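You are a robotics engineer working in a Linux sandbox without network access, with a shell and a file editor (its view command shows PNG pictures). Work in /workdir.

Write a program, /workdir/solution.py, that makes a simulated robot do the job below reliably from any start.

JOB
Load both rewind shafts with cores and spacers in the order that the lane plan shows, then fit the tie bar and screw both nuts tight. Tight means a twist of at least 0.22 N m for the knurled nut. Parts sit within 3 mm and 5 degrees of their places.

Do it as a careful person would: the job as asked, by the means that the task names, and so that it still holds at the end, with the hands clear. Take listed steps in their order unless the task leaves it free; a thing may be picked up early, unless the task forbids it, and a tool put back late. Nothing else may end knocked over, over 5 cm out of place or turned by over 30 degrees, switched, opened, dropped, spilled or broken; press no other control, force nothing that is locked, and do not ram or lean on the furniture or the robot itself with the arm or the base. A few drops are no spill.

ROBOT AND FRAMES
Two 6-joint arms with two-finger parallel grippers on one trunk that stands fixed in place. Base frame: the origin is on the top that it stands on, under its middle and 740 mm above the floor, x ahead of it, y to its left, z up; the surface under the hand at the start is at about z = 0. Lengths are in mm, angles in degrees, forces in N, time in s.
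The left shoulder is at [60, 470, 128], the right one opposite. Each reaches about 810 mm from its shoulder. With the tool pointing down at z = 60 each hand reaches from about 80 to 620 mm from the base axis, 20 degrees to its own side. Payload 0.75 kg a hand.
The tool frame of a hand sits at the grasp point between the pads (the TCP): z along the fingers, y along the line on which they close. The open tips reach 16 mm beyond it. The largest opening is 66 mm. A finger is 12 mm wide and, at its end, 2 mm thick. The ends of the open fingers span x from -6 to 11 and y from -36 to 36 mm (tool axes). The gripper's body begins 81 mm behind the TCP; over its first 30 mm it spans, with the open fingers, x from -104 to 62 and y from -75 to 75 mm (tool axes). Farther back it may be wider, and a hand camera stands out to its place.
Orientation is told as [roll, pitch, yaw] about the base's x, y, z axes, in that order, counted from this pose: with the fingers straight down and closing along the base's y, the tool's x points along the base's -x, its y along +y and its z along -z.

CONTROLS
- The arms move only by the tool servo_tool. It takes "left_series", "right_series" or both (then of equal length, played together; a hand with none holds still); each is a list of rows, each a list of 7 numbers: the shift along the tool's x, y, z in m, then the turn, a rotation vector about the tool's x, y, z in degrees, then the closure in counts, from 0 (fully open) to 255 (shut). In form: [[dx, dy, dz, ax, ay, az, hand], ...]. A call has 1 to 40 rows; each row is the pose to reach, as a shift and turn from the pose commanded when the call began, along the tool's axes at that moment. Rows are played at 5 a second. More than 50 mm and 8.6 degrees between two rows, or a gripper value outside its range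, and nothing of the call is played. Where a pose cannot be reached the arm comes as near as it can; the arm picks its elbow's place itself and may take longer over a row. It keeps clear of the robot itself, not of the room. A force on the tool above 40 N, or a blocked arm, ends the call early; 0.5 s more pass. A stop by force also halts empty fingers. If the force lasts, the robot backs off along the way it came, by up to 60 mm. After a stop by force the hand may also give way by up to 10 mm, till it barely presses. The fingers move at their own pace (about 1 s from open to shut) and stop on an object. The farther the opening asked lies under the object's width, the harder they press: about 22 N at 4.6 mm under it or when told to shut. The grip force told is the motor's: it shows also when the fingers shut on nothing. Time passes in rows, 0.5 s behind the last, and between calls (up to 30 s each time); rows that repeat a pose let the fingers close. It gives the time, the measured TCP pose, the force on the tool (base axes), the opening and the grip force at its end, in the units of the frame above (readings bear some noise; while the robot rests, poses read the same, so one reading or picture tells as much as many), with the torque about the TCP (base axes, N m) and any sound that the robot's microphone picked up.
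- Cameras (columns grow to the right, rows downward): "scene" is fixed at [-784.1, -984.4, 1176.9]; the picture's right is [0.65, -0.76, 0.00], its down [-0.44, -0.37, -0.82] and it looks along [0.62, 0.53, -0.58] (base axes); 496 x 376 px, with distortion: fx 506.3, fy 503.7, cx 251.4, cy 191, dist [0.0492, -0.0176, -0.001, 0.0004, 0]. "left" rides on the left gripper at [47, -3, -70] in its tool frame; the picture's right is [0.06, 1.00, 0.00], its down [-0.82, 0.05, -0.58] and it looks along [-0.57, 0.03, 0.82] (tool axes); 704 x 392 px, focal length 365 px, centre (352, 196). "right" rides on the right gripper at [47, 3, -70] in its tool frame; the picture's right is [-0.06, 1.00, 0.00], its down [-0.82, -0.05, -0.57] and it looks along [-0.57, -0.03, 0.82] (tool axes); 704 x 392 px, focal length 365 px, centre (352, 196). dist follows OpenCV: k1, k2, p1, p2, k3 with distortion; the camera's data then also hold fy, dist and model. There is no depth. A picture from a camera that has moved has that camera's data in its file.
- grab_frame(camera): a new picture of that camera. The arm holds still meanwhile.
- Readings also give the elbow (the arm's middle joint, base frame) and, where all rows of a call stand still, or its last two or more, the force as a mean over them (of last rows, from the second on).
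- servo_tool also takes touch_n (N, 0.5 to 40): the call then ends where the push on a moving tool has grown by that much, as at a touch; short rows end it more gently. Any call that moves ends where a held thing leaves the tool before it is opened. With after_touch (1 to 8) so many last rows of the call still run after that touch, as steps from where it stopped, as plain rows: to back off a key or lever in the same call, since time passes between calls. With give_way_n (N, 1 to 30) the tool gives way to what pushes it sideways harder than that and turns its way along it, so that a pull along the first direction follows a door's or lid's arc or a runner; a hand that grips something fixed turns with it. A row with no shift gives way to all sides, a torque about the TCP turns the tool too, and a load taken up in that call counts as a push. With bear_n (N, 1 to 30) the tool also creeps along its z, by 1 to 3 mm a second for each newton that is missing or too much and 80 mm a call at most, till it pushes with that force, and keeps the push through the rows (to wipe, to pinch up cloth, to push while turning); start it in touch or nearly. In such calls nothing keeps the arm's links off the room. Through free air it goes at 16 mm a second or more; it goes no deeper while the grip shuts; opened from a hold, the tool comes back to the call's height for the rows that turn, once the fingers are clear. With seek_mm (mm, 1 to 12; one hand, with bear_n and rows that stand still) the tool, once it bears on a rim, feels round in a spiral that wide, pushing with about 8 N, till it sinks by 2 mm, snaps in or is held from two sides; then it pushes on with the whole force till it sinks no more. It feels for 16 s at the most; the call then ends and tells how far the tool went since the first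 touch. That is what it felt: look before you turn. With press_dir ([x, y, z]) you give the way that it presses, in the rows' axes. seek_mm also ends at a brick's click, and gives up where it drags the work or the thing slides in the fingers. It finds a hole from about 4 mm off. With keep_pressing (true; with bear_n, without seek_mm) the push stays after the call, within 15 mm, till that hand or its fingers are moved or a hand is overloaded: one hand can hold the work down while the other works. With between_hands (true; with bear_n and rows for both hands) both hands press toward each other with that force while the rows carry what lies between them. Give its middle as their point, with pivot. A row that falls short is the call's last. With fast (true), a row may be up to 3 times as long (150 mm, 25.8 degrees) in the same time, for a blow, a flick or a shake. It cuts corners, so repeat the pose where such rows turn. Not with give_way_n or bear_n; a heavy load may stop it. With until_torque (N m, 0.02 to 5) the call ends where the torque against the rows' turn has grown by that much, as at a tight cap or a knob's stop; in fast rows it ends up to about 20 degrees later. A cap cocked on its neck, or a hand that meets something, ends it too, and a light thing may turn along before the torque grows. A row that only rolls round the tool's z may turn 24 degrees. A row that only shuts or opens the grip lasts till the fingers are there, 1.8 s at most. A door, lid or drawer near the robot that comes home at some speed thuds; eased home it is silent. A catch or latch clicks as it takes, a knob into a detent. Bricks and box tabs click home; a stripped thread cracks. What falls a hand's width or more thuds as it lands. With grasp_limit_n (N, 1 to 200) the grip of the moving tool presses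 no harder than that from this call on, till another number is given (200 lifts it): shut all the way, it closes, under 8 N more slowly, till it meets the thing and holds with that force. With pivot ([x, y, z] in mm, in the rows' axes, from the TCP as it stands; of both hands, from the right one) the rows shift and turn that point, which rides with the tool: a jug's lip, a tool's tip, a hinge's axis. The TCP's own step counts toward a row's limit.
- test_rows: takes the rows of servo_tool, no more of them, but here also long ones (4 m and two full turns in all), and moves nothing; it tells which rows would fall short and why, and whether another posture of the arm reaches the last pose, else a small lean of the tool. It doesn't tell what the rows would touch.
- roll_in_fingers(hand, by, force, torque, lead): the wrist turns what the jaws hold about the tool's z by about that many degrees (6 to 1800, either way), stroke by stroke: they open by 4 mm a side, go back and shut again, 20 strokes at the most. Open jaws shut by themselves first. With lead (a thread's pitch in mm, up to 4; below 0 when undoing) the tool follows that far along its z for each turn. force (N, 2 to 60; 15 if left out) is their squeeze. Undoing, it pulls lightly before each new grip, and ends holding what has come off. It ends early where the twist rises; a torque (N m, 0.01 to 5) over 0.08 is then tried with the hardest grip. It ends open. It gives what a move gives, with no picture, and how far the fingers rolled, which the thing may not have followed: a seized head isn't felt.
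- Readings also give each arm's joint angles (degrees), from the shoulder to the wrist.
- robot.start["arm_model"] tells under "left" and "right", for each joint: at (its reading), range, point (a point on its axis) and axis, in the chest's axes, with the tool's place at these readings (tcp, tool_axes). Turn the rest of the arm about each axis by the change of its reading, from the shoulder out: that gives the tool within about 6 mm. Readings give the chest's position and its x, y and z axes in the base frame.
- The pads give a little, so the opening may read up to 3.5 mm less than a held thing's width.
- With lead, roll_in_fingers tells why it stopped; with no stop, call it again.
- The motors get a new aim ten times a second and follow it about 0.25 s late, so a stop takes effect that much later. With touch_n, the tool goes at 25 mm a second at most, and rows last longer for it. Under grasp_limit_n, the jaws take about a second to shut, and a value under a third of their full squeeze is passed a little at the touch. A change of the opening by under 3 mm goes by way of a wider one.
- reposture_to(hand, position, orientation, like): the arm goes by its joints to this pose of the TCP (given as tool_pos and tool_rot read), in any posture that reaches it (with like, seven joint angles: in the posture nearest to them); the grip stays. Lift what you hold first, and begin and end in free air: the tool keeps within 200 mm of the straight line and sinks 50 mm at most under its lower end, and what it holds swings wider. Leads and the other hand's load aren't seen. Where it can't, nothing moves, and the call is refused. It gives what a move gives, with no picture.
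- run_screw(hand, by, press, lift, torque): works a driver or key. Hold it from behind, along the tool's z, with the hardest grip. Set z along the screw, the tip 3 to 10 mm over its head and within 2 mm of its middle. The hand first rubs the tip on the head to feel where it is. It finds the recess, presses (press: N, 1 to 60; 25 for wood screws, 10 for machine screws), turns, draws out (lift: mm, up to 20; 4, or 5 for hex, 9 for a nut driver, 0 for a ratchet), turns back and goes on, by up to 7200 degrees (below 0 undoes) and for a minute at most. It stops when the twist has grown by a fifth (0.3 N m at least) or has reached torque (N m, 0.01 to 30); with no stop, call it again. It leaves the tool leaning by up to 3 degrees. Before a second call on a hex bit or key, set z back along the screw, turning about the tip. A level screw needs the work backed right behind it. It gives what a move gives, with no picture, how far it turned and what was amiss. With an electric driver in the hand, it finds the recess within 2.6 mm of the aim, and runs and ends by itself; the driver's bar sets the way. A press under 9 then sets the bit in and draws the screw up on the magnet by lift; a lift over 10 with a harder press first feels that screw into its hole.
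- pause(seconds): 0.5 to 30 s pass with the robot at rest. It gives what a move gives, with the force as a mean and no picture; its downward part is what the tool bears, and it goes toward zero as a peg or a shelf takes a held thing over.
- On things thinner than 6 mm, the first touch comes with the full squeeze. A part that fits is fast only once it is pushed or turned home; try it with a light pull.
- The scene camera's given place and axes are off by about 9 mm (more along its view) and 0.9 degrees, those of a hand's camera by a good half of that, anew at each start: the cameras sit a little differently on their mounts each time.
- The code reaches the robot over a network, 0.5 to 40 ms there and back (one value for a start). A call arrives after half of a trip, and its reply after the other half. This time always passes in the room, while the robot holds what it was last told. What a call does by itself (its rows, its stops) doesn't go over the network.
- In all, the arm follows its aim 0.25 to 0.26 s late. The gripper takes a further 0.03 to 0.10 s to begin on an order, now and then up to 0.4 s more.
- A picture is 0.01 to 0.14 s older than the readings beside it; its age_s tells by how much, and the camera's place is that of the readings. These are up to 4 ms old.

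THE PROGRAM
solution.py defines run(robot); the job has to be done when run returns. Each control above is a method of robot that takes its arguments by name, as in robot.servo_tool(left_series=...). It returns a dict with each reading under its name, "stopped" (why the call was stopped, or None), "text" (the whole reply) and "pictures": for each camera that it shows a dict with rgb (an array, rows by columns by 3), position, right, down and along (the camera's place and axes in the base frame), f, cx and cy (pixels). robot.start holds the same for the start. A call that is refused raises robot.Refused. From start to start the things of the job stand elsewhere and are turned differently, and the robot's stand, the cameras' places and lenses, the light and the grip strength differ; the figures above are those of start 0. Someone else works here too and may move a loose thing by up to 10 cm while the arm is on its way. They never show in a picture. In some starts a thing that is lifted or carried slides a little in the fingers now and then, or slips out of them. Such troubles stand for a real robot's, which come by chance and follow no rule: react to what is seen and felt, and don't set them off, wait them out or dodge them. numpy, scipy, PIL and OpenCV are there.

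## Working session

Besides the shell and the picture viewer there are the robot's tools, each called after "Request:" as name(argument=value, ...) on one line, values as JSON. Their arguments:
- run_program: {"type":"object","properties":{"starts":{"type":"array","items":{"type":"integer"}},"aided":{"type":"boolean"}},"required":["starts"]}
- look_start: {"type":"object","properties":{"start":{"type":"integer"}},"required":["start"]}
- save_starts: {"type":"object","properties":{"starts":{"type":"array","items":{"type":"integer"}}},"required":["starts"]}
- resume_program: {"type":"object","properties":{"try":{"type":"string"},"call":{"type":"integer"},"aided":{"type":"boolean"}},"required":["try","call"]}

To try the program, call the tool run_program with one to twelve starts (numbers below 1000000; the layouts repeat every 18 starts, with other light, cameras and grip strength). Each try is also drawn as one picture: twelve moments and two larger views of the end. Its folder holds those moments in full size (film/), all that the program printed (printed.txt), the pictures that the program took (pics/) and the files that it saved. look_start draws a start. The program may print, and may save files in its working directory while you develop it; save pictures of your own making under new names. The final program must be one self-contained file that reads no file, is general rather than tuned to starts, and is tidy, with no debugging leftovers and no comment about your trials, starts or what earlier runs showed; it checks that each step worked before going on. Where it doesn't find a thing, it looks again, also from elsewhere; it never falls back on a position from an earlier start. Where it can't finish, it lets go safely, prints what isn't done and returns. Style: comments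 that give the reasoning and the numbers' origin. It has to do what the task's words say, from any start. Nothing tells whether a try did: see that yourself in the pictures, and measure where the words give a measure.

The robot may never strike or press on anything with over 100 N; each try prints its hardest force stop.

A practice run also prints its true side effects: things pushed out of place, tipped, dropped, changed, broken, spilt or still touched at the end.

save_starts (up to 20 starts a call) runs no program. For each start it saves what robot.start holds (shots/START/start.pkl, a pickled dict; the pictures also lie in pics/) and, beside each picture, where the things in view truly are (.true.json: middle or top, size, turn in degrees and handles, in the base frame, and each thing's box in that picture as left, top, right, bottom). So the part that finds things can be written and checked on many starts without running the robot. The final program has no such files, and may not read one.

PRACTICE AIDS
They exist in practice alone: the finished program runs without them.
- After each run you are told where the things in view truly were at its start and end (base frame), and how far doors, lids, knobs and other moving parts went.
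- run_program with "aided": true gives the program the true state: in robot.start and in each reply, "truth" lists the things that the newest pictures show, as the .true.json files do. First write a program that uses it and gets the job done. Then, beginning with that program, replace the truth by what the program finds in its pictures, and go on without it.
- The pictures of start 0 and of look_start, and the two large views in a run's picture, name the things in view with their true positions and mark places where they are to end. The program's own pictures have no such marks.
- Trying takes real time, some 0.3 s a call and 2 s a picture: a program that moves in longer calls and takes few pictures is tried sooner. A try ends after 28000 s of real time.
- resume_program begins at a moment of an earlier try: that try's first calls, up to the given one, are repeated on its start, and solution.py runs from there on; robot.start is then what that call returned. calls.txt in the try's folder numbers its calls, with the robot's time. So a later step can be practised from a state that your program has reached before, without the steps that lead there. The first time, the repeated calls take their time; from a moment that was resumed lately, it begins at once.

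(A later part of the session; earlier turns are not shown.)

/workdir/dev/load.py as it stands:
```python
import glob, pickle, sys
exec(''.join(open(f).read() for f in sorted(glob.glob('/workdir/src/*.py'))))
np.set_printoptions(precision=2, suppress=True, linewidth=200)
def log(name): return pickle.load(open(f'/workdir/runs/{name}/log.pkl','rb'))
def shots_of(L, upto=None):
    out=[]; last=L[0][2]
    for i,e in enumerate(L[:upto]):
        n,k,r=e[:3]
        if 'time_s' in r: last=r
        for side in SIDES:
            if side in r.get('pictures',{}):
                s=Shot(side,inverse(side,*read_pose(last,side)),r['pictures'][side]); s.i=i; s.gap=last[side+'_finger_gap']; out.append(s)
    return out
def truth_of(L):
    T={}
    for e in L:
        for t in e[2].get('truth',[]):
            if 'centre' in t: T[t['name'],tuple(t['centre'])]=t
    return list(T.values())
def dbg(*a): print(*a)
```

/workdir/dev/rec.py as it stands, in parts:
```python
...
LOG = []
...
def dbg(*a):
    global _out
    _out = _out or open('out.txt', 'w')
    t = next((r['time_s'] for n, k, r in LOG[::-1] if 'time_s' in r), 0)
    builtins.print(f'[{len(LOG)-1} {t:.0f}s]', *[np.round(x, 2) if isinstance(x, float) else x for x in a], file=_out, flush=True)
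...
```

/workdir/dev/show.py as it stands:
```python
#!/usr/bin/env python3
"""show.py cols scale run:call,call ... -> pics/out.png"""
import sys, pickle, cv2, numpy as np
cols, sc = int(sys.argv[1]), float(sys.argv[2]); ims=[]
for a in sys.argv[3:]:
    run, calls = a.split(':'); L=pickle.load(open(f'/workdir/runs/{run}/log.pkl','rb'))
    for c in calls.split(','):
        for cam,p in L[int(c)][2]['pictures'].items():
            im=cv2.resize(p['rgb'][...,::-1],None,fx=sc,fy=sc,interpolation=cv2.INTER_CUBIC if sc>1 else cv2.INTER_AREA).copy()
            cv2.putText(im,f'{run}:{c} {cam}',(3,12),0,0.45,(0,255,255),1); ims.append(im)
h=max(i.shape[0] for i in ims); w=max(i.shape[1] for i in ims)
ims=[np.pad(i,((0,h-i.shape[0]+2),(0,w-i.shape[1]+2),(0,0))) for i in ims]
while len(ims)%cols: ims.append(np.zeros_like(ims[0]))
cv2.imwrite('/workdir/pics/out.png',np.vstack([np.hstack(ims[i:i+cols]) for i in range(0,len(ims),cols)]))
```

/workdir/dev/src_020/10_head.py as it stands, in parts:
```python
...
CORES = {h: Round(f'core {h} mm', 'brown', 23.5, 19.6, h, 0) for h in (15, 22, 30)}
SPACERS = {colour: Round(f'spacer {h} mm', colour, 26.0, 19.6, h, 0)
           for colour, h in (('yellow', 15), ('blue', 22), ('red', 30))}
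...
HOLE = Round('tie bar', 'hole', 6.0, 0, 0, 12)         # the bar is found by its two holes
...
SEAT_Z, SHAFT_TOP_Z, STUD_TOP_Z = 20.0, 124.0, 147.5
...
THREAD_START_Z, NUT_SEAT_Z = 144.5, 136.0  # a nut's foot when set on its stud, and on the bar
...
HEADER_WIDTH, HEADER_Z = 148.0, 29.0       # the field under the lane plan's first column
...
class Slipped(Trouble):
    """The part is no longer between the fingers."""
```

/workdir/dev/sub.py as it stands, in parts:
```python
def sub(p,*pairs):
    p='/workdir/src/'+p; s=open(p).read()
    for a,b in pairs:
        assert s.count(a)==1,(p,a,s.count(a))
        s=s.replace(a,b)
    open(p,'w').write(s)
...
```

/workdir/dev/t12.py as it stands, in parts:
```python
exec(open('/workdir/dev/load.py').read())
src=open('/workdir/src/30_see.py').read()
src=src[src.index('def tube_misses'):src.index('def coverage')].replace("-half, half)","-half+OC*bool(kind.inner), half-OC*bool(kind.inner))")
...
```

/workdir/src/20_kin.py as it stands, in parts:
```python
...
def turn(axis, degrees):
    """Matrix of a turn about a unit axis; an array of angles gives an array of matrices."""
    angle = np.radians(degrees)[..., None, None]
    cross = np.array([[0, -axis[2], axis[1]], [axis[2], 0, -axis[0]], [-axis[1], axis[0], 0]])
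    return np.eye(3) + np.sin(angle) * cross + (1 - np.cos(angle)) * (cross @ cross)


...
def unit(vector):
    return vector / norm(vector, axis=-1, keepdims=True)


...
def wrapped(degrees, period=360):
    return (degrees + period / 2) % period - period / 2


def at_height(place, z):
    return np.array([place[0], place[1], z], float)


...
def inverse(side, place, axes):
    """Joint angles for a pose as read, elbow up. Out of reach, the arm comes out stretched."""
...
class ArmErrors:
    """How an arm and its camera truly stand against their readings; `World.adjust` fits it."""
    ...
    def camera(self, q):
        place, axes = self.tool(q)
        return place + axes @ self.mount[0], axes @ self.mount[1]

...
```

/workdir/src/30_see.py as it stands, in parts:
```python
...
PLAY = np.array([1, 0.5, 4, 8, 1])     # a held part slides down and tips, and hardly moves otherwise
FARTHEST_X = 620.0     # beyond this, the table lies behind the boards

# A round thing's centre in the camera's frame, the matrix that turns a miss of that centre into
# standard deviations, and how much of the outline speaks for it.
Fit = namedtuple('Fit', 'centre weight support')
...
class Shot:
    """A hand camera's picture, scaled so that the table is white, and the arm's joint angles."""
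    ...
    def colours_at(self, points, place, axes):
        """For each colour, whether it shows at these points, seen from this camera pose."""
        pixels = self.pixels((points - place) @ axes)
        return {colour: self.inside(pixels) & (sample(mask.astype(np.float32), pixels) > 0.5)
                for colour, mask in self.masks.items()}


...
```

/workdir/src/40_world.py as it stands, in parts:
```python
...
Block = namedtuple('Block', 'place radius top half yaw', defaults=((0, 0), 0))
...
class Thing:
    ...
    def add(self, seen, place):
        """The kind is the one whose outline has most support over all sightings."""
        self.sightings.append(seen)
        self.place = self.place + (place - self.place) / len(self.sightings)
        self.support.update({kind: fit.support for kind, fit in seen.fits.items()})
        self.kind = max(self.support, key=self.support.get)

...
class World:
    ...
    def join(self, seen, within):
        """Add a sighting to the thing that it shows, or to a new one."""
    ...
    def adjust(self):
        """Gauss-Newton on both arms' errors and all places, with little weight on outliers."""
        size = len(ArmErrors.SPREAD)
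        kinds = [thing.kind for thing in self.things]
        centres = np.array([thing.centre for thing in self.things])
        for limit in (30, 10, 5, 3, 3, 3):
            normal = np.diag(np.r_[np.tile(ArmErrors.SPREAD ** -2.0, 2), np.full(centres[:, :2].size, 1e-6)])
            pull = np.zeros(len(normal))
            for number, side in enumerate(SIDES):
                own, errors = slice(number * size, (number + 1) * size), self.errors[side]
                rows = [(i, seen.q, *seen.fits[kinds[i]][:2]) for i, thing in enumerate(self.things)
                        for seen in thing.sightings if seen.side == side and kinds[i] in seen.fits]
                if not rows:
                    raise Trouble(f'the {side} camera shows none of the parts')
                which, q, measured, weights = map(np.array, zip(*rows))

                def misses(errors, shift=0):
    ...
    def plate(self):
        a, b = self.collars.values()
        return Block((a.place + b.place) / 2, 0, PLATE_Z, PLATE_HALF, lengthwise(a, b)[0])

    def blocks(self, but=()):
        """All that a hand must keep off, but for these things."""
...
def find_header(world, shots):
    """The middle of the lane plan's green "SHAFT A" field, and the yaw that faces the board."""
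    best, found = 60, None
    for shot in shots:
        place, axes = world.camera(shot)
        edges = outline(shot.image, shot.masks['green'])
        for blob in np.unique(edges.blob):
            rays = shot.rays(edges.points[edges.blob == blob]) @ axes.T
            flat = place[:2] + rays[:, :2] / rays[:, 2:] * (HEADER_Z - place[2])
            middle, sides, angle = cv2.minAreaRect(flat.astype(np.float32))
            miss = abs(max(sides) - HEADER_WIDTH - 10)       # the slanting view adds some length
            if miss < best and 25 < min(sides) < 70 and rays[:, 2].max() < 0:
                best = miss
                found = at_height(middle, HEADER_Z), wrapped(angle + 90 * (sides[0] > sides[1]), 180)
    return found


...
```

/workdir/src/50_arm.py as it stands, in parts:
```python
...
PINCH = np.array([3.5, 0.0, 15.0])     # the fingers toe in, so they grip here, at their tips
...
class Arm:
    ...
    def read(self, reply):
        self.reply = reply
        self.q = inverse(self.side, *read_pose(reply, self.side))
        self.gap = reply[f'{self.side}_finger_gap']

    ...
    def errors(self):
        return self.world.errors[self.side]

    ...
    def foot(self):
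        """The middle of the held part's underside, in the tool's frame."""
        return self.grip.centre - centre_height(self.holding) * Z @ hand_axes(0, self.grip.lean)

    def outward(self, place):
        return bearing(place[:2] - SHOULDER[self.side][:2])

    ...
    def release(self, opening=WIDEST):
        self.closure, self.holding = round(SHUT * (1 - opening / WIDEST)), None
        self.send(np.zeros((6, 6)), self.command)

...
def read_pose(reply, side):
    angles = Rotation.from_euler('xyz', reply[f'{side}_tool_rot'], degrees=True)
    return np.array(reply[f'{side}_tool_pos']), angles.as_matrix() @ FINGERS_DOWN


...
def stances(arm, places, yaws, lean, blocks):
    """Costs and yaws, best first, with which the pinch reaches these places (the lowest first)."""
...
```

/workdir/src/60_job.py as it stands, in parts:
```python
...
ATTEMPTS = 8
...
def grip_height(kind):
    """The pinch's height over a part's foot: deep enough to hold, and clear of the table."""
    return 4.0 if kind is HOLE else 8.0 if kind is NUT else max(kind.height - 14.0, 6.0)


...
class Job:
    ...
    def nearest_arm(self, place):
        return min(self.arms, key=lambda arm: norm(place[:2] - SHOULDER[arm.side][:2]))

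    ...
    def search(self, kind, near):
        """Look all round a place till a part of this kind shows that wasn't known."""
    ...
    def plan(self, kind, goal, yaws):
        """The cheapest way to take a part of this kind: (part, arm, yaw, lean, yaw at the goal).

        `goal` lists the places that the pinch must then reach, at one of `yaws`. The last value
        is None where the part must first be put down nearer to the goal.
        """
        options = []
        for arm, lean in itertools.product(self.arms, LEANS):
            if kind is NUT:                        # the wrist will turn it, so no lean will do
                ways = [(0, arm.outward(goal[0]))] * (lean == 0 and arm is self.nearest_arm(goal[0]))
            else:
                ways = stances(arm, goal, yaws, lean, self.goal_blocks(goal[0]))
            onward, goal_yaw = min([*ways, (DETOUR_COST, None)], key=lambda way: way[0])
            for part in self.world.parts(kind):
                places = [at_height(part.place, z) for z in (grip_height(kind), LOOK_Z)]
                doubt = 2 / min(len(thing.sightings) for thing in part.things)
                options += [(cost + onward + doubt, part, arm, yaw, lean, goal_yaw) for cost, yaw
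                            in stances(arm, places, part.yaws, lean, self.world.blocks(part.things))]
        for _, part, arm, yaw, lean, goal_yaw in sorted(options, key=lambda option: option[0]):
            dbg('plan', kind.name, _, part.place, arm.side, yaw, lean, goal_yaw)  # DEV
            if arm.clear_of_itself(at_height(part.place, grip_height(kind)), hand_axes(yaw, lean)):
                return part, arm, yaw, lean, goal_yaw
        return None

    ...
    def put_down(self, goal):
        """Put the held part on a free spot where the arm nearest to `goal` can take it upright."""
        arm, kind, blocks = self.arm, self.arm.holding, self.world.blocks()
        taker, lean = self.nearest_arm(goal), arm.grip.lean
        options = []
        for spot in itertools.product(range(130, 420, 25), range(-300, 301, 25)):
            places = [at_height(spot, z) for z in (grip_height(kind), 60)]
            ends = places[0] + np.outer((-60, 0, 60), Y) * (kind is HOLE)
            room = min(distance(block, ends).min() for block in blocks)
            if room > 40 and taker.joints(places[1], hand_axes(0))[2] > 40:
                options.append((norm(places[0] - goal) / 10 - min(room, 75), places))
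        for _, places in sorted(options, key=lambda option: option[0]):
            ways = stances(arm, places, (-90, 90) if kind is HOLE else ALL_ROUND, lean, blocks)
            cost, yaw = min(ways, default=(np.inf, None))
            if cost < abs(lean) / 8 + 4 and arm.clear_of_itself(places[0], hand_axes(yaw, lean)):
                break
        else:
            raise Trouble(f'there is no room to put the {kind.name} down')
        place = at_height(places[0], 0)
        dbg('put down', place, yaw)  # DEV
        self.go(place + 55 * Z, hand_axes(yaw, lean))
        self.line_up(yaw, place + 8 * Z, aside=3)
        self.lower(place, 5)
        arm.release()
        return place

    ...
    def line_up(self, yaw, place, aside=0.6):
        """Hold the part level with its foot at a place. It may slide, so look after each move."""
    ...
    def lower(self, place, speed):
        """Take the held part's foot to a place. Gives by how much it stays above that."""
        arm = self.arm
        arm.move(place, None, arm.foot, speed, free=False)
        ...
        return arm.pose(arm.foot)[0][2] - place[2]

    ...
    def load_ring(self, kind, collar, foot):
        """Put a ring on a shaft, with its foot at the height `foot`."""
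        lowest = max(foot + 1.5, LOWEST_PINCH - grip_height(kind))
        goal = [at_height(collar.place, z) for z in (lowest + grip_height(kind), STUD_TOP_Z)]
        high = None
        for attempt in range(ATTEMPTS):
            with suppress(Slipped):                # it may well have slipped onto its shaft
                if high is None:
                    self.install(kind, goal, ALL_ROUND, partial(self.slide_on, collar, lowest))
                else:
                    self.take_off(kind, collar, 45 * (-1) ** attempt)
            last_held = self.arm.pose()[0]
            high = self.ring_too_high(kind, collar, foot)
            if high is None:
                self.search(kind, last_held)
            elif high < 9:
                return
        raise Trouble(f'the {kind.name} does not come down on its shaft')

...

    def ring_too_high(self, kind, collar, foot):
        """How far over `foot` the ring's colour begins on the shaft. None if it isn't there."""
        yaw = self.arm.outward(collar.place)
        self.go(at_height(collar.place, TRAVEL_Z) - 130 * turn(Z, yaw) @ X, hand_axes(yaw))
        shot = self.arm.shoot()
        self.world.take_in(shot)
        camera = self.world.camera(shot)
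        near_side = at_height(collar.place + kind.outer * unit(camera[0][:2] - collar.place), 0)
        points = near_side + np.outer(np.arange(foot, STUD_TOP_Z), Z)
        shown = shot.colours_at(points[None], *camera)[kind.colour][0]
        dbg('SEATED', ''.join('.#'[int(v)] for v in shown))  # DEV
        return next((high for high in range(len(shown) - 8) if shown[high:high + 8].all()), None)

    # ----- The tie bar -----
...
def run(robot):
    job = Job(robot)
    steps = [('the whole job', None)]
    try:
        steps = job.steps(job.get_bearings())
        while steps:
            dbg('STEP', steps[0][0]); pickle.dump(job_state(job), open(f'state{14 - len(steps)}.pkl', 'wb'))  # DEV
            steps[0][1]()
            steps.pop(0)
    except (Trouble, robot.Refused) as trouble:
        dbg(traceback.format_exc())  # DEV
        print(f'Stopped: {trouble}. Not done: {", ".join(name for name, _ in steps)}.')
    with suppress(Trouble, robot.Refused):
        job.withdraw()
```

```bash
cd /workdir; for d in runs/022_*; do echo "== $d"; grep -n -B6 -A2 STOPPED $d/out.txt | cut -c1-230 | head -40; done | head -120
```

```text
== runs/022_start10
199-[263 469s]   settle 0 [-0.45  0.26  2.97  0.24 -0.29  0.33] [-0.05  0.06 -0.13 -0.08  0.38 -0.14] 126.0
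200-[264 469s] fit core 22 mm [ 0.85 -0.41 -3.77  7.52  0.05] 0.38
201-[264 469s]   settle 0 [-0.45  0.26  2.97  0.24 -0.29  0.33] [-0.05  0.06 -0.13 -0.08  0.38 -0.14] 126.0
202-[265 469s] fit core 22 mm [ 1.01 -0.43 -3.93  7.39  0.05] 0.38
203-[265 469s]   settle 0 [-0.45  0.26  2.97  0.24 -0.29  0.33] [-0.05  0.06 -0.13 -0.08  0.38 -0.14] 126.0
204-[266 469s] fit core 22 mm [ 0.64 -0.3  -3.99  5.44  0.01] 0.36
205:[267 472s] STOPPED ['stops so far: 1, the hardest at 50 N', 'stopped in row 4 (right hand): the force on the tool passed its limit at 50 N (the readings are from after the stop); the commanded pose is now the measured one']
206-[267 472s] lowered 0.0 [-0.32  0.47 11.01] 42.1 [([284.0, -243.0, 22.0], 20)]
207-[270 477s] SEATED .................................................................................................................
--
308-[387 685s]   settle 0 [-1.6   0.53  2.61  0.09  0.09  0.36] [-0.06 -0.06 -0.32  0.38  0.64 -0.54] 117.0
309-[388 685s] fit spacer 15 mm [ -0.95   0.28  -2.8  -19.29   0.05] 0.31
310-[388 685s]   settle 0 [-1.6   0.53  2.61  0.09  0.09  0.36] [-0.06 -0.06 -0.32  0.38  0.64 -0.54] 117.0
311-[389 685s] fit spacer 15 mm [ -0.95   0.28  -2.79 -19.27   0.05] 0.32
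312-[389 685s]   settle 0 [-1.6   0.53  2.61  0.09  0.09  0.36] [-0.06 -0.06 -0.32  0.38  0.64 -0.54] 117.0
313-[390 685s] fit spacer 15 mm [ -0.95   0.28  -2.77 -19.12   0.06] 0.3
314:[391 689s] STOPPED ['stops so far: 2, the hardest at 50 N', 'stopped in row 5 (right hand): the force on the tool passed its limit at 44 N (the readings are from after the stop); the commanded pose is now the measured one']
315-[391 689s] lowered 0.0 [-1.52  0.38 10.66] 48.6 [([204.0, -149.0, 17.0], 22)]
316-[394 693s] SEATED ...........................................................................................
== runs/022_start13
37-[80 143s] fit core 15 mm [ 2.99 -0.02 -5.72 11.16  0.19] 0.57
38-[80 143s]   settle 0 [-0.01 -0.04  2.02 -0.09 -0.23  0.02] [ 0.13  0.27 -0.23  0.05  0.11 -0.02] 122.0
39-[81 143s] fit core 15 mm [ 3.05  0.01 -5.87 10.86  0.17] 0.54
40-[81 143s]   settle 0 [-0.01 -0.04  2.02 -0.09 -0.23  0.02] [ 0.13  0.27 -0.23  0.05  0.11 -0.02] 122.0
41-[82 143s] fit core 15 mm [ 3.05  0.03 -5.92 11.26  0.17] 0.53
42-[83 146s] lowered 0.0 [-0.06 -0.11  9.65] 43.3 [([285.0, 218.0, 16.0], 15)]
43:[84 147s] STOPPED ['stops so far: 1, the hardest at 47 N', 'stopped in row 1 (left hand): the force on the tool passed its limit at 47 N (the readings are from after the stop); the commanded pose is now the measured one']
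44-[86 150s] SEATED ................................................................................................................................
45-[86 150s] HIGH None []
--
91-[147 264s]   settle 4 [-0.34 -0.85  4.2   0.79 -0.22 -0.14] [-0.56 -0.49 -0.18  0.02  0.51  0.22] 103.0
92-[148 266s]   settle 5 [-0.28 -0.66  4.2   0.44 -0.   -0.33] [-0.59 -0.97  0.02  0.11  0.52  0.33] 103.0
93-[149 267s]   settle 6 [-0.29 -0.68  4.08  0.35 -0.28 -0.42] [-0.54 -0.96 -0.39 -0.02  1.1   0.71] 103.0
94-[150 267s] fit spacer 15 mm [ 2.96  1.06  2.84 22.42 -0.52] 0.21
95-[150 267s]   settle 0 [-0.29 -0.68  4.08  0.35 -0.28 -0.42] [-0.54 -0.96 -0.39 -0.02  1.1   0.71] 103.0
96-[151 269s]   settle 1 [-0.27 -0.76  4.09  0.57 -0.25 -0.43] [-0.51 -1.03 -0.67 -0.07  1.5   1.03] 103.0
97:[152 270s] STOPPED ['stops so far: 2, the hardest at 47 N', 'stopped in row 4 (right hand): the force on the tool passed its limit at 40 N (the readings are from after the stop); the commanded pose is now the measured one']
98-[152 270s] NO LINE UP [ 72.97  22.35 102.7   -1.36  56.17   0.1 ]
99-[153 272s] lowered 0.0 [-0.16 -0.63 12.09] 48.8 [([181.0, -77.0, 20.0], 22)]
--
193-[271 486s]   settle 0 [-0.34  1.11 56.96  0.24 -0.11 -0.14] [-0.51 -1.39 -0.02 -0.17  1.15  1.13] 114.0
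194-[272 489s]   settle 1 [-1.57 -1.72  3.76  0.14 -0.1   0.16] [-0.47 -1.94  0.25 -0.17  1.33  1.08] 118.0
195-[273 490s]   settle 2 [-1.52 -1.8   3.79  0.48 -0.31  0.05] [-0.45 -2.07  0.13 -0.17  1.7   1.07] 119.0
196-[274 492s]   settle 3 [-1.27 -1.42  3.76  0.05 -0.03 -0.64] [-0.42 -2.54  0.29 -0.16  1.98  1.48] 118.0
197-[275 493s]   settle 4 [-1.21 -1.5   3.8   0.53 -0.21 -0.65] [-0.44 -2.71  0.18 -0.08  2.31  1.79] 119.0
198-[276 494s]   settle 5 [-1.25 -1.41  3.77  0.19  0.01 -0.74] [-0.45 -3.21  0.39  0.01  2.52  2.17] 118.0
199:[277 495s] STOPPED ['stops so far: 3, the hardest at 47 N', 'stopped in row 4 (right hand): the force on the tool passed its limit at 46 N (the readings are from after the stop); the commanded pose is now the measured one']
200-[277 495s] NO LINE UP [ 56.36  12.79 117.99  -1.47  50.46  -1.45]
201:[278 497s] STOPPED ['stops so far: 4, the hardest at 47 N', 'stopped in row 6 (right hand): the force on the tool passed its limit at 47 N (the readings are from after the stop); the commanded pose is now the measured one']
202-[278 497s] lowered 0.0 [-1.13 -1.32 11.78] 43.7 [([251.0, -183.0, 22.0], 14)]
203-[281 502s] SEATED .........###.....................................................................................................
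--
260-[340 615s]   settle 0 [ 0.56 -2.15  2.89 -0.68 -0.47 -0.05] [-0.06  0.53 -0.74  0.52  0.17 -0.18] 122.0
261-[341 615s] fit core 15 mm [ 1.82 -0.87  0.13 22.46 -0.27] 0.2
262-[341 615s]   settle 0 [ 0.56 -2.15  2.89 -0.68 -0.47 -0.05] [-0.06  0.53 -0.74  0.52  0.17 -0.18] 122.0
263-[342 615s] fit core 15 mm [ 1.94 -0.89 -0.17 21.9  -0.14] 0.23
264-[342 615s]   settle 0 [ 0.56 -2.15  2.89 -0.68 -0.47 -0.05] [-0.06  0.53 -0.74  0.52  0.17 -0.18] 122.0
265-[343 615s] fit core 15 mm [ 2.06 -0.26 -0.33 22.04 -0.22] 0.23
266:[344 618s] STOPPED ['stops so far: 5, the hardest at 47 N', 'stopped in row 6 (left hand): the force on the tool passed its limit at 44 N (the readings are from after the stop); the commanded pose is now the measured one']
267-[344 618s] lowered 0.0 [ 1.33 -2.34 10.73] 42.9 [([287.0, 214.0, 16.0], 24)]
== runs/022_start14
247-[314 562s]   settle 3 [ 0.26 -0.61  3.13 -0.96 -0.88 -0.13] [ 0.12 -1.56 -1.46  0.45 -0.06 -0.34] 114.0
248-[315 563s]   settle 4 [-0.1  -0.21  3.06 -0.81 -0.96  1.18] [ 0.15 -1.59 -1.61  0.41 -0.12  0.42] 115.0
249-[316 564s]   settle 5 [-0.33 -0.02  2.75 -0.88 -0.88  1.17] [ 0.15 -1.59 -1.75  0.43 -0.19  1.11] 115.0
250-[317 564s] fit core 15 mm [ 2.21  0.23 -7.01 10.9   0.11] 0.39
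251-[317 564s]   settle 0 [-0.33 -0.02  2.75 -0.88 -0.88  1.17] [ 0.15 -1.59 -1.75  0.43 -0.19  1.11] 115.0
252-[318 564s] fit core 15 mm [ 2.16  0.22 -6.78 11.17  0.09] 0.41
253:[319 566s] STOPPED ['stops so far: 1, the hardest at 51 N', 'stopped in row 3 (left hand): the force on the tool passed its limit at 51 N (the readings are from after the stop); the commanded pose is now the measured one']
254-[319 566s] lowered 0.0 [-0.34  0.11 11.17] 44.4 [([334.0, 221.0, 15.0], 20)]
255-[322 571s] SEATED ...........................................................................................
```

```bash
cd /workdir; for d in runs/022_* runs/021_*; do echo "== $d"; grep -E "SEATED|HIGH|STEP" $d/out.txt | tail -14 | cut -c1-200; done; for d in runs/020_*; do grep -E "SEATED" $d/out.txt | tail -2; done
```

```text
== runs/022_start10
[438 767s] HIGH 2 [('wide spacer', [314.0, 88.0, 87.0], 0)]
[438 767s] STEP core 30 mm on shaft B
[453 792s] SEATED ....................................#################################.......
[453 792s] HIGH 36 [('wide core', [317.0, -22.0, 126.0], 24)]
[471 822s] SEATED ............................................................................
[471 822s] HIGH None []
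[494 866s] SEATED .###################################........................................
[494 866s] HIGH 1 [('wide core', [314.0, -28.0, 87.0], 0)]
[494 866s] STEP core 22 mm on shaft A
[510 896s] SEATED ......#########################...............
[510 896s] HIGH 6 [('medium core', [311.0, 88.0, 122.0], 17)]
[510 896s] STEP spacer 22 mm on shaft B
[525 921s] SEATED ...##########################.................
[525 921s] HIGH 3 [('medium spacer', [313.0, -21.0, 123.0], 28)]
== runs/022_start13
[533 943s] HIGH 1 [('wide spacer', [314.0, 88.0, 87.0], 0)]
[533 943s] STEP core 30 mm on shaft B
[548 969s] SEATED ..................................#########################.................
[548 969s] HIGH 34 [('wide core', [314.0, -21.0, 126.0], 24)]
[566 999s] SEATED ............................................................................
[566 999s] HIGH None []
[603 1062s] SEATED ####################################........................................
[603 1062s] HIGH 0 [('wide core', [314.0, -28.0, 87.0], 0)]
[603 1062s] STEP core 22 mm on shaft A
[618 1090s] SEATED ......#####################...................
[618 1090s] HIGH 6 [('medium core', [311.0, 89.0, 122.0], 16)]
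[618 1090s] STEP spacer 22 mm on shaft B
[640 1128s] SEATED ...##############################.............
[640 1128s] HIGH 3 [('medium spacer', [309.0, -30.0, 122.0], 25)]
== runs/022_start14
[476 844s] SEATED ............................................................................
[476 844s] HIGH None []
[501 893s] SEATED ..#################################.........................................
[501 893s] HIGH 2 [('wide core', [364.0, -28.0, 87.0], 0)]
[501 893s] STEP core 22 mm on shaft A
[522 934s] SEATED ......#####################...................
[522 934s] HIGH 6 [('medium core', [362.0, 89.0, 122.0], 14)]
[522 934s] STEP spacer 22 mm on shaft B
[537 963s] SEATED .......................#######################
[537 963s] HIGH 23 [('medium spacer', [369.0, -26.0, 122.0], 25)]
[555 993s] SEATED ..............................................
[555 993s] HIGH None []
[579 1032s] SEATED .##############################...............
[579 1032s] HIGH 1 [('medium spacer', [364.0, -28.0, 113.0], 0)]
== runs/021_start10
[78 144s] SEATED ..........................................................................................................######################
[78 144s] HIGH 106 [('narrow core', [320.0, 88.0, 119.0], 33)]
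[86 160s] SEATED ...........................................................................................................#####################
[86 160s] HIGH 107 [('narrow core', [320.0, 88.0, 119.0], 33)]
[93 179s] SEATED ...........................................................................................................#####################
[93 179s] HIGH 107 [('narrow core', [320.0, 88.0, 119.0], 33)]
[101 196s] SEATED ...........................................................................................................#####################
[101 196s] HIGH 107 [('narrow core', [320.0, 88.0, 119.0], 33)]
[109 215s] SEATED ............................................................................................................####################
[109 215s] HIGH 108 [('narrow core', [321.0, 88.0, 120.0], 34)]
[116 230s] SEATED ............................................................................................................####################
[116 230s] HIGH 108 [('narrow core', [320.0, 87.0, 120.0], 31)]
[123 249s] SEATED ...........................................................................................................#####################
[123 249s] HIGH 107 [('narrow core', [320.0, 87.0, 119.0], 33)]
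== runs/021_start13
[75 136s] SEATED .....................................................................................###############............................
[75 136s] HIGH 85 [('narrow core', [314.0, 94.0, 119.0], 31)]
[82 154s] SEATED .....................................................................................###############............................
[82 154s] HIGH 85 [('narrow core', [314.0, 94.0, 119.0], 32)]
[89 170s] SEATED .....................................................................................##############.............................
[89 170s] HIGH 85 [('narrow core', [314.0, 94.0, 119.0], 31)]
[96 188s] SEATED .....................................................................................##############.............................
[96 188s] HIGH 85 [('narrow core', [314.0, 94.0, 119.0], 32)]
[103 204s] SEATED .....................................................................................###############............................
[103 204s] HIGH 85 [('narrow core', [314.0, 94.0, 119.0], 31)]
[110 222s] SEATED .....................................................................................###############............................
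[110 222s] HIGH 85 [('narrow core', [314.0, 94.0, 119.0], 32)]
[117 237s] SEATED .....................................................................................##############.............................
[117 237s] HIGH 85 [('narrow core', [314.0, 94.0, 119.0], 32)]
== runs/021_start14
[77 144s] SEATED ............................................................................................................####################
[77 144s] HIGH 108 [('narrow core', [370.0, 88.0, 119.0], 33)]
[84 159s] SEATED ............................................................................................................####################
[84 159s] HIGH 108 [('narrow core', [370.0, 88.0, 119.0], 33)]
[91 177s] SEATED ............................................................................................................####################
[91 177s] HIGH 108 [('narrow core', [370.0, 88.0, 119.0], 33)]
[99 194s] SEATED ............................................................................................................####################
[99 194s] HIGH 108 [('narrow core', [370.0, 88.0, 119.0], 33)]
[107 214s] SEATED ............................................................................................................####################
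[107 214s] HIGH 108 [('narrow core', [370.0, 88.0, 119.0], 33)]
[115 231s] SEATED ............................................................................................................####################
[115 231s] HIGH 108 [('narrow core', [370.0, 88.0, 119.0], 33)]
[123 251s] SEATED ...........................................................................................................#####################
[123 251s] HIGH 107 [('narrow core', [370.0, 88.0, 119.0], 33)]
[289 533s] SEATED ..##########################..................
[309 574s] SEATED ..##############################..............
[266 500s] SEATED ..##########################..................
[289 540s] SEATED ..#############################...............
[258 478s] SEATED .###########################..................
[278 514s] SEATED ..#############################...............
[247 454s] SEATED ..#########################...................
[267 489s] SEATED ..##############################..............
[284 541s] SEATED ...#########################..................
[313 587s] SEATED ..#############################...............
[247 455s] SEATED ..#########################...................
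[269 494s] SEATED .#############################................
[242 452s] SEATED ..#########################...................
[278 518s] SEATED ..#############################...............
[245 463s] SEATED ..##########################..................
[264 500s] SEATED ..#############################...............
[270 504s] SEATED ..#########################...................
[296 549s] SEATED ..##############################..............
[277 512s] SEATED ..#########################...................
[294 544s] SEATED ..############################................
[237 442s] SEATED .##########################...................
[259 479s] SEATED .#############################................
[239 458s] SEATED .###########################..................
[259 493s] SEATED ..############################................
```

```bash
cd /workdir; python3 dev/show.py 3 0.7 022_start10:510,525 022_start13:618,640 022_start14:522,579 020_start14:289,309
```

```text
(no output)
```

View /workdir/pics/out.png

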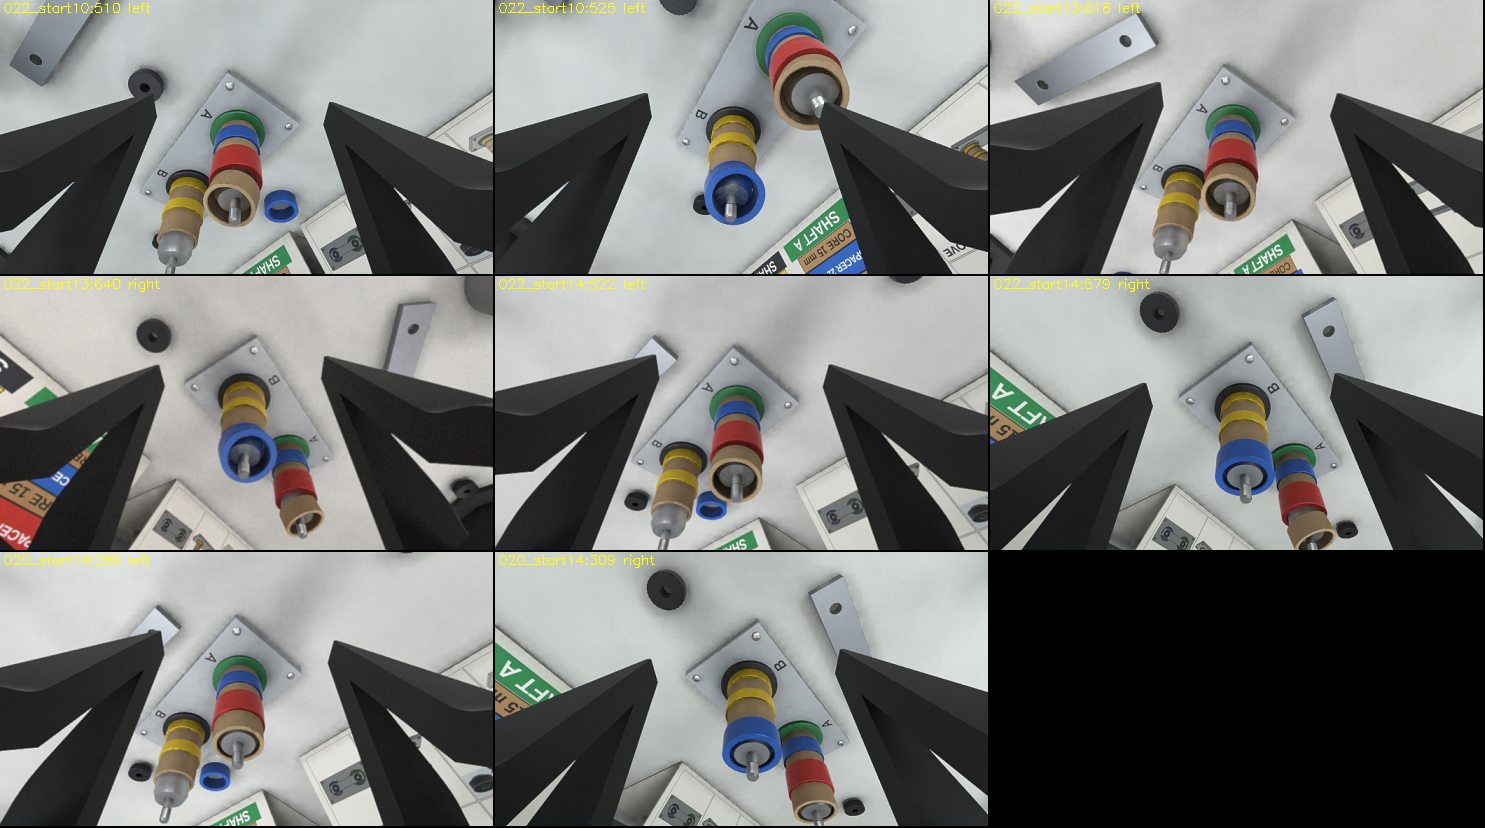

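```bash
cd /workdir; cat > dev/t15.py <<'E'
exec(open('/workdir/dev/load.py').read())
import re,os
for d in sorted(glob.glob('/workdir/runs/02[02]_*')+glob.glob('/workdir/runs/019_*')):
    L=pickle.load(open(d+'/log.pkl','rb')); step=-1
    lines=open(d+'/out.txt').read().split('\n')
    for i,l in enumerate(lines):
        if 'STEP' in l: step+=1; name=l
        if 'SEATED' in l and step>=8:
            c=int(re.match(r'\[(\d+)',l)[1])
            fs=sorted(glob.glob(d+'/state*.pkl'),key=lambda f:abs(pickle.load(open(f,'rb'))['call']-c)); S=pickle.load(open(fs[0],'rb'))
            last=next(r for n,k,r in L[c::-1] if 'time_s' in r); (side,p),=L[c][2]['pictures'].items()
            shot=Shot(side,inverse(side,*read_pose(last,side)),p); m,v=S['err'][side]; cam=ArmErrors(side,*m,v).camera(shot.q)
            kind=CORES[22] if step==8 else SPACERS['blue']; place=S['things'][S['collars']['AB'[step-8]]][0]
            toward=at_height(kind.outer*unit(cam[0][:2]-place),0)
            out=[]
            for dz in (3,5,7,9,12):
                pts=at_height(place,SHAFT_TOP_Z+dz)-turn(Z,range(-60,61,3))@toward
                out.append(shot.colours_at(pts[None],*cam)[kind.colour].mean())
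            print(os.path.basename(d),step,np.array(out),lines[i+1][-50:] if 'HIGH' in lines[i+1] else '')
E
python3 dev/t15.py
```

```text
019_start0 8 [0. 0. 0. 0. 0.] 
019_start0 9 [0. 0. 0. 0. 0.] 
019_start1 8 [0. 0. 0. 0. 0.] 
019_start1 9 [0. 0. 0. 0. 0.] 
019_start10 8 [0. 0. 0. 0. 0.] 
019_start10 9 [0. 0. 0. 0. 0.] 
019_start11 8 [0. 0. 0. 0. 0.] 
019_start11 9 [0. 0. 0. 0. 0.] 
019_start12 8 [0. 0. 0. 0. 0.] 
019_start12 9 [0. 0. 0. 0. 0.] 
019_start2 8 [0. 0. 0. 0. 0.] 
019_start2 9 [0. 0. 0. 0. 0.] 
019_start4 8 [0. 0. 0. 0. 0.] 
019_start4 9 [0. 0. 0. 0. 0.] 
019_start5 8 [0. 0. 0. 0. 0.] 
019_start5 9 [0. 0. 0. 0. 0.] 
019_start6 8 [0. 0. 0. 0. 0.] 
019_start6 9 [0. 0. 0. 0. 0.] 
019_start8 8 [0. 0. 0. 0. 0.] 
019_start8 9 [0. 0. 0. 0. 0.] 
019_start9 8 [0. 0. 0. 0. 0.] 
019_start9 9 [0. 0. 0. 0. 0.] 
020_start14 8 [0. 0. 0. 0. 0.] 
020_start14 9 [0. 0. 0. 0. 0.] 
020_start18 8 [0. 0. 0. 0. 0.] 
020_start18 9 [0. 0. 0. 0. 0.] 
020_start19 8 [0. 0. 0. 0. 0.] 
020_start19 9 [0. 0. 0. 0. 0.] 
020_start20 8 [0. 0. 0. 0. 0.] 
020_start20 9 [0. 0. 0. 0. 0.] 
020_start21 8 [0. 0. 0. 0. 0.] 
020_start21 9 [0. 0. 0. 0. 0.] 
020_start22 8 [0. 0. 0. 0. 0.] 
020_start22 9 [0. 0. 0. 0. 0.] 
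020_start23 8 [0. 0. 0. 0. 0.] 
020_start23 9 [0. 0. 0. 0. 0.] 
020_start24 8 [0. 0. 0. 0. 0.] 
020_start24 9 [0. 0. 0. 0. 0.] 
020_start26 8 [0. 0. 0. 0. 0.] 
020_start26 9 [0. 0. 0. 0. 0.] 
020_start27 8 [0. 0. 0. 0. 0.] 
020_start27 9 [0. 0. 0. 0. 0.] 
020_start28 8 [0. 0. 0. 0. 0.] 
020_start28 9 [0. 0. 0. 0. 0.] 
020_start7 8 [0. 0. 0. 0. 0.] 
020_start7 9 [0. 0. 0. 0. 0.] 
022_start10 8 [0.66 0.66 0.66 0.32 0.  ] HIGH 6 [('medium core', [311.0, 88.0, 122.0], 17)]
022_start10 9 [0.83 0.8  0.76 0.61 0.  ] H 3 [('medium spacer', [313.0, -21.0, 123.0], 28)]
022_start13 8 [0.71 0.78 0.71 0.46 0.  ] HIGH 6 [('medium core', [311.0, 89.0, 122.0], 16)]
022_start13 9 [0.73 0.73 0.61 0.15 0.  ] H 3 [('medium spacer', [309.0, -30.0, 122.0], 25)]
022_start14 8 [0.73 0.76 0.76 0.2  0.  ] HIGH 6 [('medium core', [362.0, 89.0, 122.0], 14)]
022_start14 9 [0.78 0.46 0.29 0.15 0.  ]  23 [('medium spacer', [369.0, -26.0, 122.0], 25)]
022_start14 9 [0. 0. 0. 0. 0.] [555 993s] HIGH None []
022_start14 9 [0. 0. 0. 0. 0.] GH 1 [('medium spacer', [364.0, -28.0, 113.0], 0)]
```

```bash
cd /workdir; cp -r src dev/src_022; cat dev/sub.py; python3 - <<'E'
exec(open('dev/sub.py').read())
sub('src/60_job.py',
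("""        self.line_up(yaw, place + 8 * Z, aside=3)
        self.lower(place, 5)
""","""        self.line_up(yaw, place + 20 * Z, aside=3)
        self.lower(place + max(PINCH[2] + 3 - arm.foot[2], 0) * Z, 5)      # the tips may be lowest
"""),
("""        high = None
        for attempt in range(ATTEMPTS):
            with suppress(Slipped):                # it may well have slipped onto its shaft
                if high is None:
""","""        seated = None
        for attempt in range(ATTEMPTS):
            with suppress(Slipped):                # it may well have slipped onto its shaft
                if seated is None:
"""),
("""            high = self.ring_too_high(kind, collar, foot)
            if high is None:
                self.search(kind, last_held)
            elif high < 9:
                return
""","""            seated = self.ring_seated(kind, collar, foot)
            if seated:
                return
            if seated is None:
                self.search(kind, last_held)
"""),
("""    def ring_too_high(self, kind, collar, foot):
        \"\"\"How far over `foot` the ring's colour begins on the shaft. None if it isn't there.\"\"\"
""","""    def ring_seated(self, kind, collar, foot):
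        \"\"\"Whether the ring's colour reaches down to `foot`. None if it isn't on the shaft.\"\"\"
"""),
("""        near_side = at_height(collar.place + kind.outer * unit(camera[0][:2] - collar.place), 0)
        points = near_side + np.outer(np.arange(foot, STUD_TOP_Z), Z)
        shown = shot.colours_at(points[None], *camera)[kind.colour][0]
        dbg('SEATED', ''.join('.#'[int(v)] for v in shown))  # DEV
        return next((high for high in range(len(shown) - 8) if shown[high:high + 8].all()), None)
""","""        near = at_height(kind.outer * unit(camera[0][:2] - collar.place), 0)
        near_side, over_far_side = (
            shot.colours_at(at_height(collar.place, 0) + points[None], *camera)[kind.colour][0]
            for points in (near + np.outer(np.arange(foot, STUD_TOP_Z), Z),
                           (SHAFT_TOP_Z + 5) * Z - turn(Z, range(-60, 61, 3)) @ near))
        dbg('SEATED', ''.join('.#'[int(v)] for v in near_side), over_far_side.mean())  # DEV
        heights = [high for high in range(len(near_side) - 8) if near_side[high:high + 8].all()]
        if not heights:
            return None
        # The top ring can hang askew with its near side almost down. Its far side then stands up.
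        askew = foot + kind.height > SHAFT_TOP_Z - 5 and over_far_side.mean() > 0.4
        return heights[0] < 9 and not askew
"""))
E
python3 dev/lint.py
```

```text
def sub(p,*pairs):
    p='/workdir/src/'+p; s=open(p).read()
    for a,b in pairs:
        assert s.count(a)==1,(p,a,s.count(a))
        s=s.replace(a,b)
    open(p,'w').write(s)
def between(p,a,b,new):
    p='/workdir/src/'+p; s=open(p).read(); i=s.index(a); j=s.index(b,i)
    open(p,'w').write(s[:i]+new+s[j:])
unknown attrs {'SPREAD'}
unknown names set()
unused ['_', 'run', '__init__']
long [(205, 101), (347, 102), (595, 109), (635, 101), (647, 102), (668, 101), (907, 102), (929, 104), (938, 103), (961, 102), (1087, 101), (1095, 101), (1207, 101), (1283, 101)]Traceback (most recent call last):
  File "<stdin>", line 2, in <module>
  File "<string>", line 2, in sub
FileNotFoundError: [Errno 2] No such file or directory: '/workdir/src/src/60_job.py'
```

```bash
cd /workdir; python3 - <<'E'
exec(open('dev/sub.py').read())
sub('60_job.py',
("""        self.line_up(yaw, place + 8 * Z, aside=3)
        self.lower(place, 5)
""","""        self.line_up(yaw, place + 20 * Z, aside=3)
        self.lower(place + max(PINCH[2] + 3 - arm.foot[2], 0) * Z, 5)      # the tips may be lowest
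"""),
("""        high = None
        for attempt in range(ATTEMPTS):
            with suppress(Slipped):                # it may well have slipped onto its shaft
                if high is None:
""","""        seated = None
        for attempt in range(ATTEMPTS):
            with suppress(Slipped):                # it may well have slipped onto its shaft
                if seated is None:
"""),
("""            high = self.ring_too_high(kind, collar, foot)
            if high is None:
                self.search(kind, last_held)
            elif high < 9:
                return
""","""            seated = self.ring_seated(kind, collar, foot)
            if seated:
                return
            if seated is None:
                self.search(kind, last_held)
"""),
("""    def ring_too_high(self, kind, collar, foot):
        \"\"\"How far over `foot` the ring's colour begins on the shaft. None if it isn't there.\"\"\"
""","""    def ring_seated(self, kind, collar, foot):
        \"\"\"Whether the ring's colour reaches down to `foot`. None if it isn't on the shaft.\"\"\"
"""),
("""        near_side = at_height(collar.place + kind.outer * unit(camera[0][:2] - collar.place), 0)
        points = near_side + np.outer(np.arange(foot, STUD_TOP_Z), Z)
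        shown = shot.colours_at(points[None], *camera)[kind.colour][0]
        dbg('SEATED', ''.join('.#'[int(v)] for v in shown))  # DEV
        return next((high for high in range(len(shown) - 8) if shown[high:high + 8].all()), None)
""","""        near = at_height(kind.outer * unit(camera[0][:2] - collar.place), 0)
        near_side, over_far_side = (
            shot.colours_at(at_height(collar.place, 0) + points[None], *camera)[kind.colour][0]
            for points in (near + np.outer(np.arange(foot, STUD_TOP_Z), Z),
                           (SHAFT_TOP_Z + 5) * Z - turn(Z, range(-60, 61, 3)) @ near))
        dbg('SEATED', ''.join('.#'[int(v)] for v in near_side), over_far_side.mean())  # DEV
        heights = [high for high in range(len(near_side) - 8) if near_side[high:high + 8].all()]
        if not heights:
            return None
        # The top ring can hang askew with its near side almost down. Its far side then stands up.
        askew = foot + kind.height > SHAFT_TOP_Z - 5 and over_far_side.mean() > 0.4
        return heights[0] < 9 and not askew
"""))
E
cat src/*.py | grep -v '# DEV$' | awk 'length>100{print FNR": "$0}'
```

```text
205: PLAY = np.array([1, 0.5, 4, 8, 1])     # a held part slides down and tips, and hardly moves otherwise
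347:         if (not 1.3 - slack < min(sides) / kind.outer < 2.5 + 2 * slack or max(sides) > 3 * min(sides)
595:             normal = np.diag(np.r_[np.tile(ArmErrors.SPREAD ** -2.0, 2), np.full(centres[:, :2].size, 1e-6)])
635:         return np.c_[(tips[:, :2] / tips[:, 2:] - self.fingertips[errors.side]) / 0.002, np.zeros(4)]
647:             blocks += [Block(collar.place, 26, SHAFT_TOP_Z + 12), Block(collar.place, 12, STUD_TOP_Z)]
668:                 found = at_height(middle, HEADER_Z), wrapped(angle + 90 * (sides[0] > sides[1]), 180)
907:         return Shot(self.side, self.q, self.robot.grab_frame(camera=self.side)['pictures'][self.side])
929:         back, front, outer = (np.interp(z, (-40, 16), ends) for ends in ((-25, -3), (25, 10), (57, 36)))
938:     """Where the pinch waits for a last look: over all parts, and back so that the whole part shows."""
961:             found.append((abs(lean) / 8 + max(55 - elbow, 0) / 8 + abs(twist) / 30 + (roll / 120) ** 2
1087:                 ways = [(0, arm.outward(goal[0]))] * (lean == 0 and arm is self.nearest_arm(goal[0]))
1095:                             in stances(arm, places, part.yaws, lean, self.world.blocks(part.things))]
1207:         """Push the held part down to a place. False if it sticks, or tips by over `most` degrees."""
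1290:         goal = [at_height(plate.place, z + grip_height(HOLE)) for z in (SHAFT_TOP_Z, STUD_TOP_Z + 8)]
```

```bash
cd /workdir; python3 - <<'E'
exec(open('dev/sub.py').read())
sub('30_see.py',
("""PLAY = np.array([1, 0.5, 4, 8, 1])     # a held part slides down and tips, and hardly moves otherwise
FARTHEST_X = 620.0     # beyond this, the table lies behind the boards
""","""FARTHEST_X = 620.0     # beyond this, the table lies behind the boards
# A held part's usual play in x, y, z, pitch and yaw: it mostly slides down and tips.
PLAY = np.array([1, 0.5, 4, 8, 1])
"""),
("""        if (not 1.3 - slack < min(sides) / kind.outer < 2.5 + 2 * slack or max(sides) > 3 * min(sides)
                or place[0] + middle[0] > FARTHEST_X):
""","""        if (not 1.3 - slack < min(sides) / kind.outer < 2.5 + 2 * slack
                or max(sides) > 3 * min(sides) or place[0] + middle[0] > FARTHEST_X):
"""))
sub('40_world.py',
("""        for limit in (30, 10, 5, 3, 3, 3):
            normal = np.diag(np.r_[np.tile(ArmErrors.SPREAD ** -2.0, 2), np.full(centres[:, :2].size, 1e-6)])
            pull = np.zeros(len(normal))
""","""        prior = np.r_[np.tile(ArmErrors.SPREAD ** -2.0, 2), np.full(2 * len(centres), 1e-6)]
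        for limit in (30, 10, 5, 3, 3, 3):
            normal, pull = np.diag(prior), np.zeros(len(prior))
"""),
("""        return np.c_[(tips[:, :2] / tips[:, 2:] - self.fingertips[errors.side]) / 0.002, np.zeros(4)]
""","""        misses = tips[:, :2] / tips[:, 2:] - self.fingertips[errors.side]
        return np.c_[misses / 0.002, np.zeros(len(tips))]
"""),
("""            blocks += [Block(collar.place, 26, SHAFT_TOP_Z + 12), Block(collar.place, 12, STUD_TOP_Z)]
""","""            blocks += [Block(collar.place, 26, NUT_SEAT_Z), Block(collar.place, 12, STUD_TOP_Z)]
"""),
("""                best = miss
                found = at_height(middle, HEADER_Z), wrapped(angle + 90 * (sides[0] > sides[1]), 180)
""","""                yaw = wrapped(angle + 90 * (sides[0] > sides[1]), 180)
                best, found = miss, (at_height(middle, HEADER_Z), yaw)
"""))
sub('50_arm.py',
("""        return Shot(self.side, self.q, self.robot.grab_frame(camera=self.side)['pictures'][self.side])
""","""        pictures = self.robot.grab_frame(camera=self.side)['pictures']
        return Shot(self.side, self.q, pictures[self.side])
"""),
("""        back, front, outer = (np.interp(z, (-40, 16), ends) for ends in ((-25, -3), (25, 10), (57, 36)))
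""","""        back, front, outer = (np.interp(z, (-40, 16), ends)
                              for ends in ((-25, -3), (25, 10), (57, 36)))
"""),
('''"""Where the pinch waits for a last look: over all parts, and back so that the whole part shows."""''',
 '''"""Where the pinch waits for a last look: over all parts, and back so that all of it shows."""'''),
("""            found.append((abs(lean) / 8 + max(55 - elbow, 0) / 8 + abs(twist) / 30 + (roll / 120) ** 2
                          + max(pitch - 112, 30 - pitch, 0) / 5 + max(22 - room, 0) ** 2 / 60, yaw))
""","""            # An upright hand, joints far from their ends and 22 mm of room cost nothing.
            cost = (abs(lean) / 8 + max(55 - elbow, 0) / 8 + abs(twist) / 30 + (roll / 120) ** 2
                    + max(pitch - 112, 30 - pitch, 0) / 5 + max(22 - room, 0) ** 2 / 60)
            found.append((cost, yaw))
"""))
sub('60_job.py',
("""                ways = [(0, arm.outward(goal[0]))] * (lean == 0 and arm is self.nearest_arm(goal[0]))
""","""                direct = lean == 0 and arm is self.nearest_arm(goal[0])
                ways = [(0, arm.outward(goal[0]))] if direct else []
"""),
("""                options += [(cost + onward + doubt, part, arm, yaw, lean, goal_yaw) for cost, yaw
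                            in stances(arm, places, part.yaws, lean, self.world.blocks(part.things))]
""","""                blocks = self.world.blocks(but=part.things)
                options += [(cost + onward + doubt, part, arm, yaw, lean, goal_yaw)
                            for cost, yaw in stances(arm, places, part.yaws, lean, blocks)]
"""),
("""        \"\"\"The cheapest way to take a part of this kind: (part, arm, yaw, lean, yaw at the goal).

        `goal` lists the places that the pinch must then reach, at one of `yaws`. The last value
        is None where the part must first be put down nearer to the goal.
""","""        \"\"\"The cheapest way, if any, to take such a part: (part, arm, yaw, lean, yaw at the goal).

        `goal` lists the places that the pinch must then reach, at one of `yaws`. The yaw at the
        goal is None where the part must first be put down nearer to it.
"""),
('''"""Push the held part down to a place. False if it sticks, or tips by over `most` degrees."""''',
 '''"""Push the held part to a place. False if it sticks, or tips by over `most` degrees."""'''),
("""        goal = [at_height(plate.place, z + grip_height(HOLE)) for z in (SHAFT_TOP_Z, STUD_TOP_Z + 8)]
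""","""        goal = [at_height(plate.place, foot + grip_height(HOLE))
                for foot in (SHAFT_TOP_Z, STUD_TOP_Z + 8)]
"""),
("""    except (Trouble, robot.Refused) as trouble:
""","""    except Exception as trouble:                   # whatever it was, the hand must let go safely
"""))
E
python3 dev/lint.py
cat > dev/f1.py <<'E'

# fault injection: some rings are let go off-centre over their shaft
_slide = Job.slide_on; _done = set(); _rng = np.random.default_rng()
def _bad_slide(self, collar, lowest, yaw):
    key = (id(collar), lowest, self.arm.holding)
    if key in _done or (lowest < 100 and _rng.uniform() < 0.6): return _slide(self, collar, lowest, yaw)
    _done.add(key); off = turn(Z, _rng.uniform(0, 360)) @ X * _rng.uniform(3, 11); z = _rng.uniform(130, 160)
    self.line_up(yaw, at_height(collar.place, z) + off, 2)
    dbg('INJECT', off, z); self.arm.release(); raise Slipped('test')
Job.slide_on = _bad_slide
_high = Job.ring_seated
def _h(self, kind, collar, foot):
    r = _high(self, kind, collar, foot); dbg('HIGH', r, [(t['name'], t['centre'], t['tilt']) for t in LOG[-1][2].get('truth', []) if 'centre' in t and norm(t['centre'][:2] - collar.place) < 60 and (t['centre'][2] > foot or t['tilt'] > 4)]); return r
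Job.ring_seated = _h
E
dev/build.sh dev dev/f1.py
```

```text
unknown attrs {'SPREAD'}
unknown names set()
unused ['run', '__init__', '_']
long []
1520 solution.py
```

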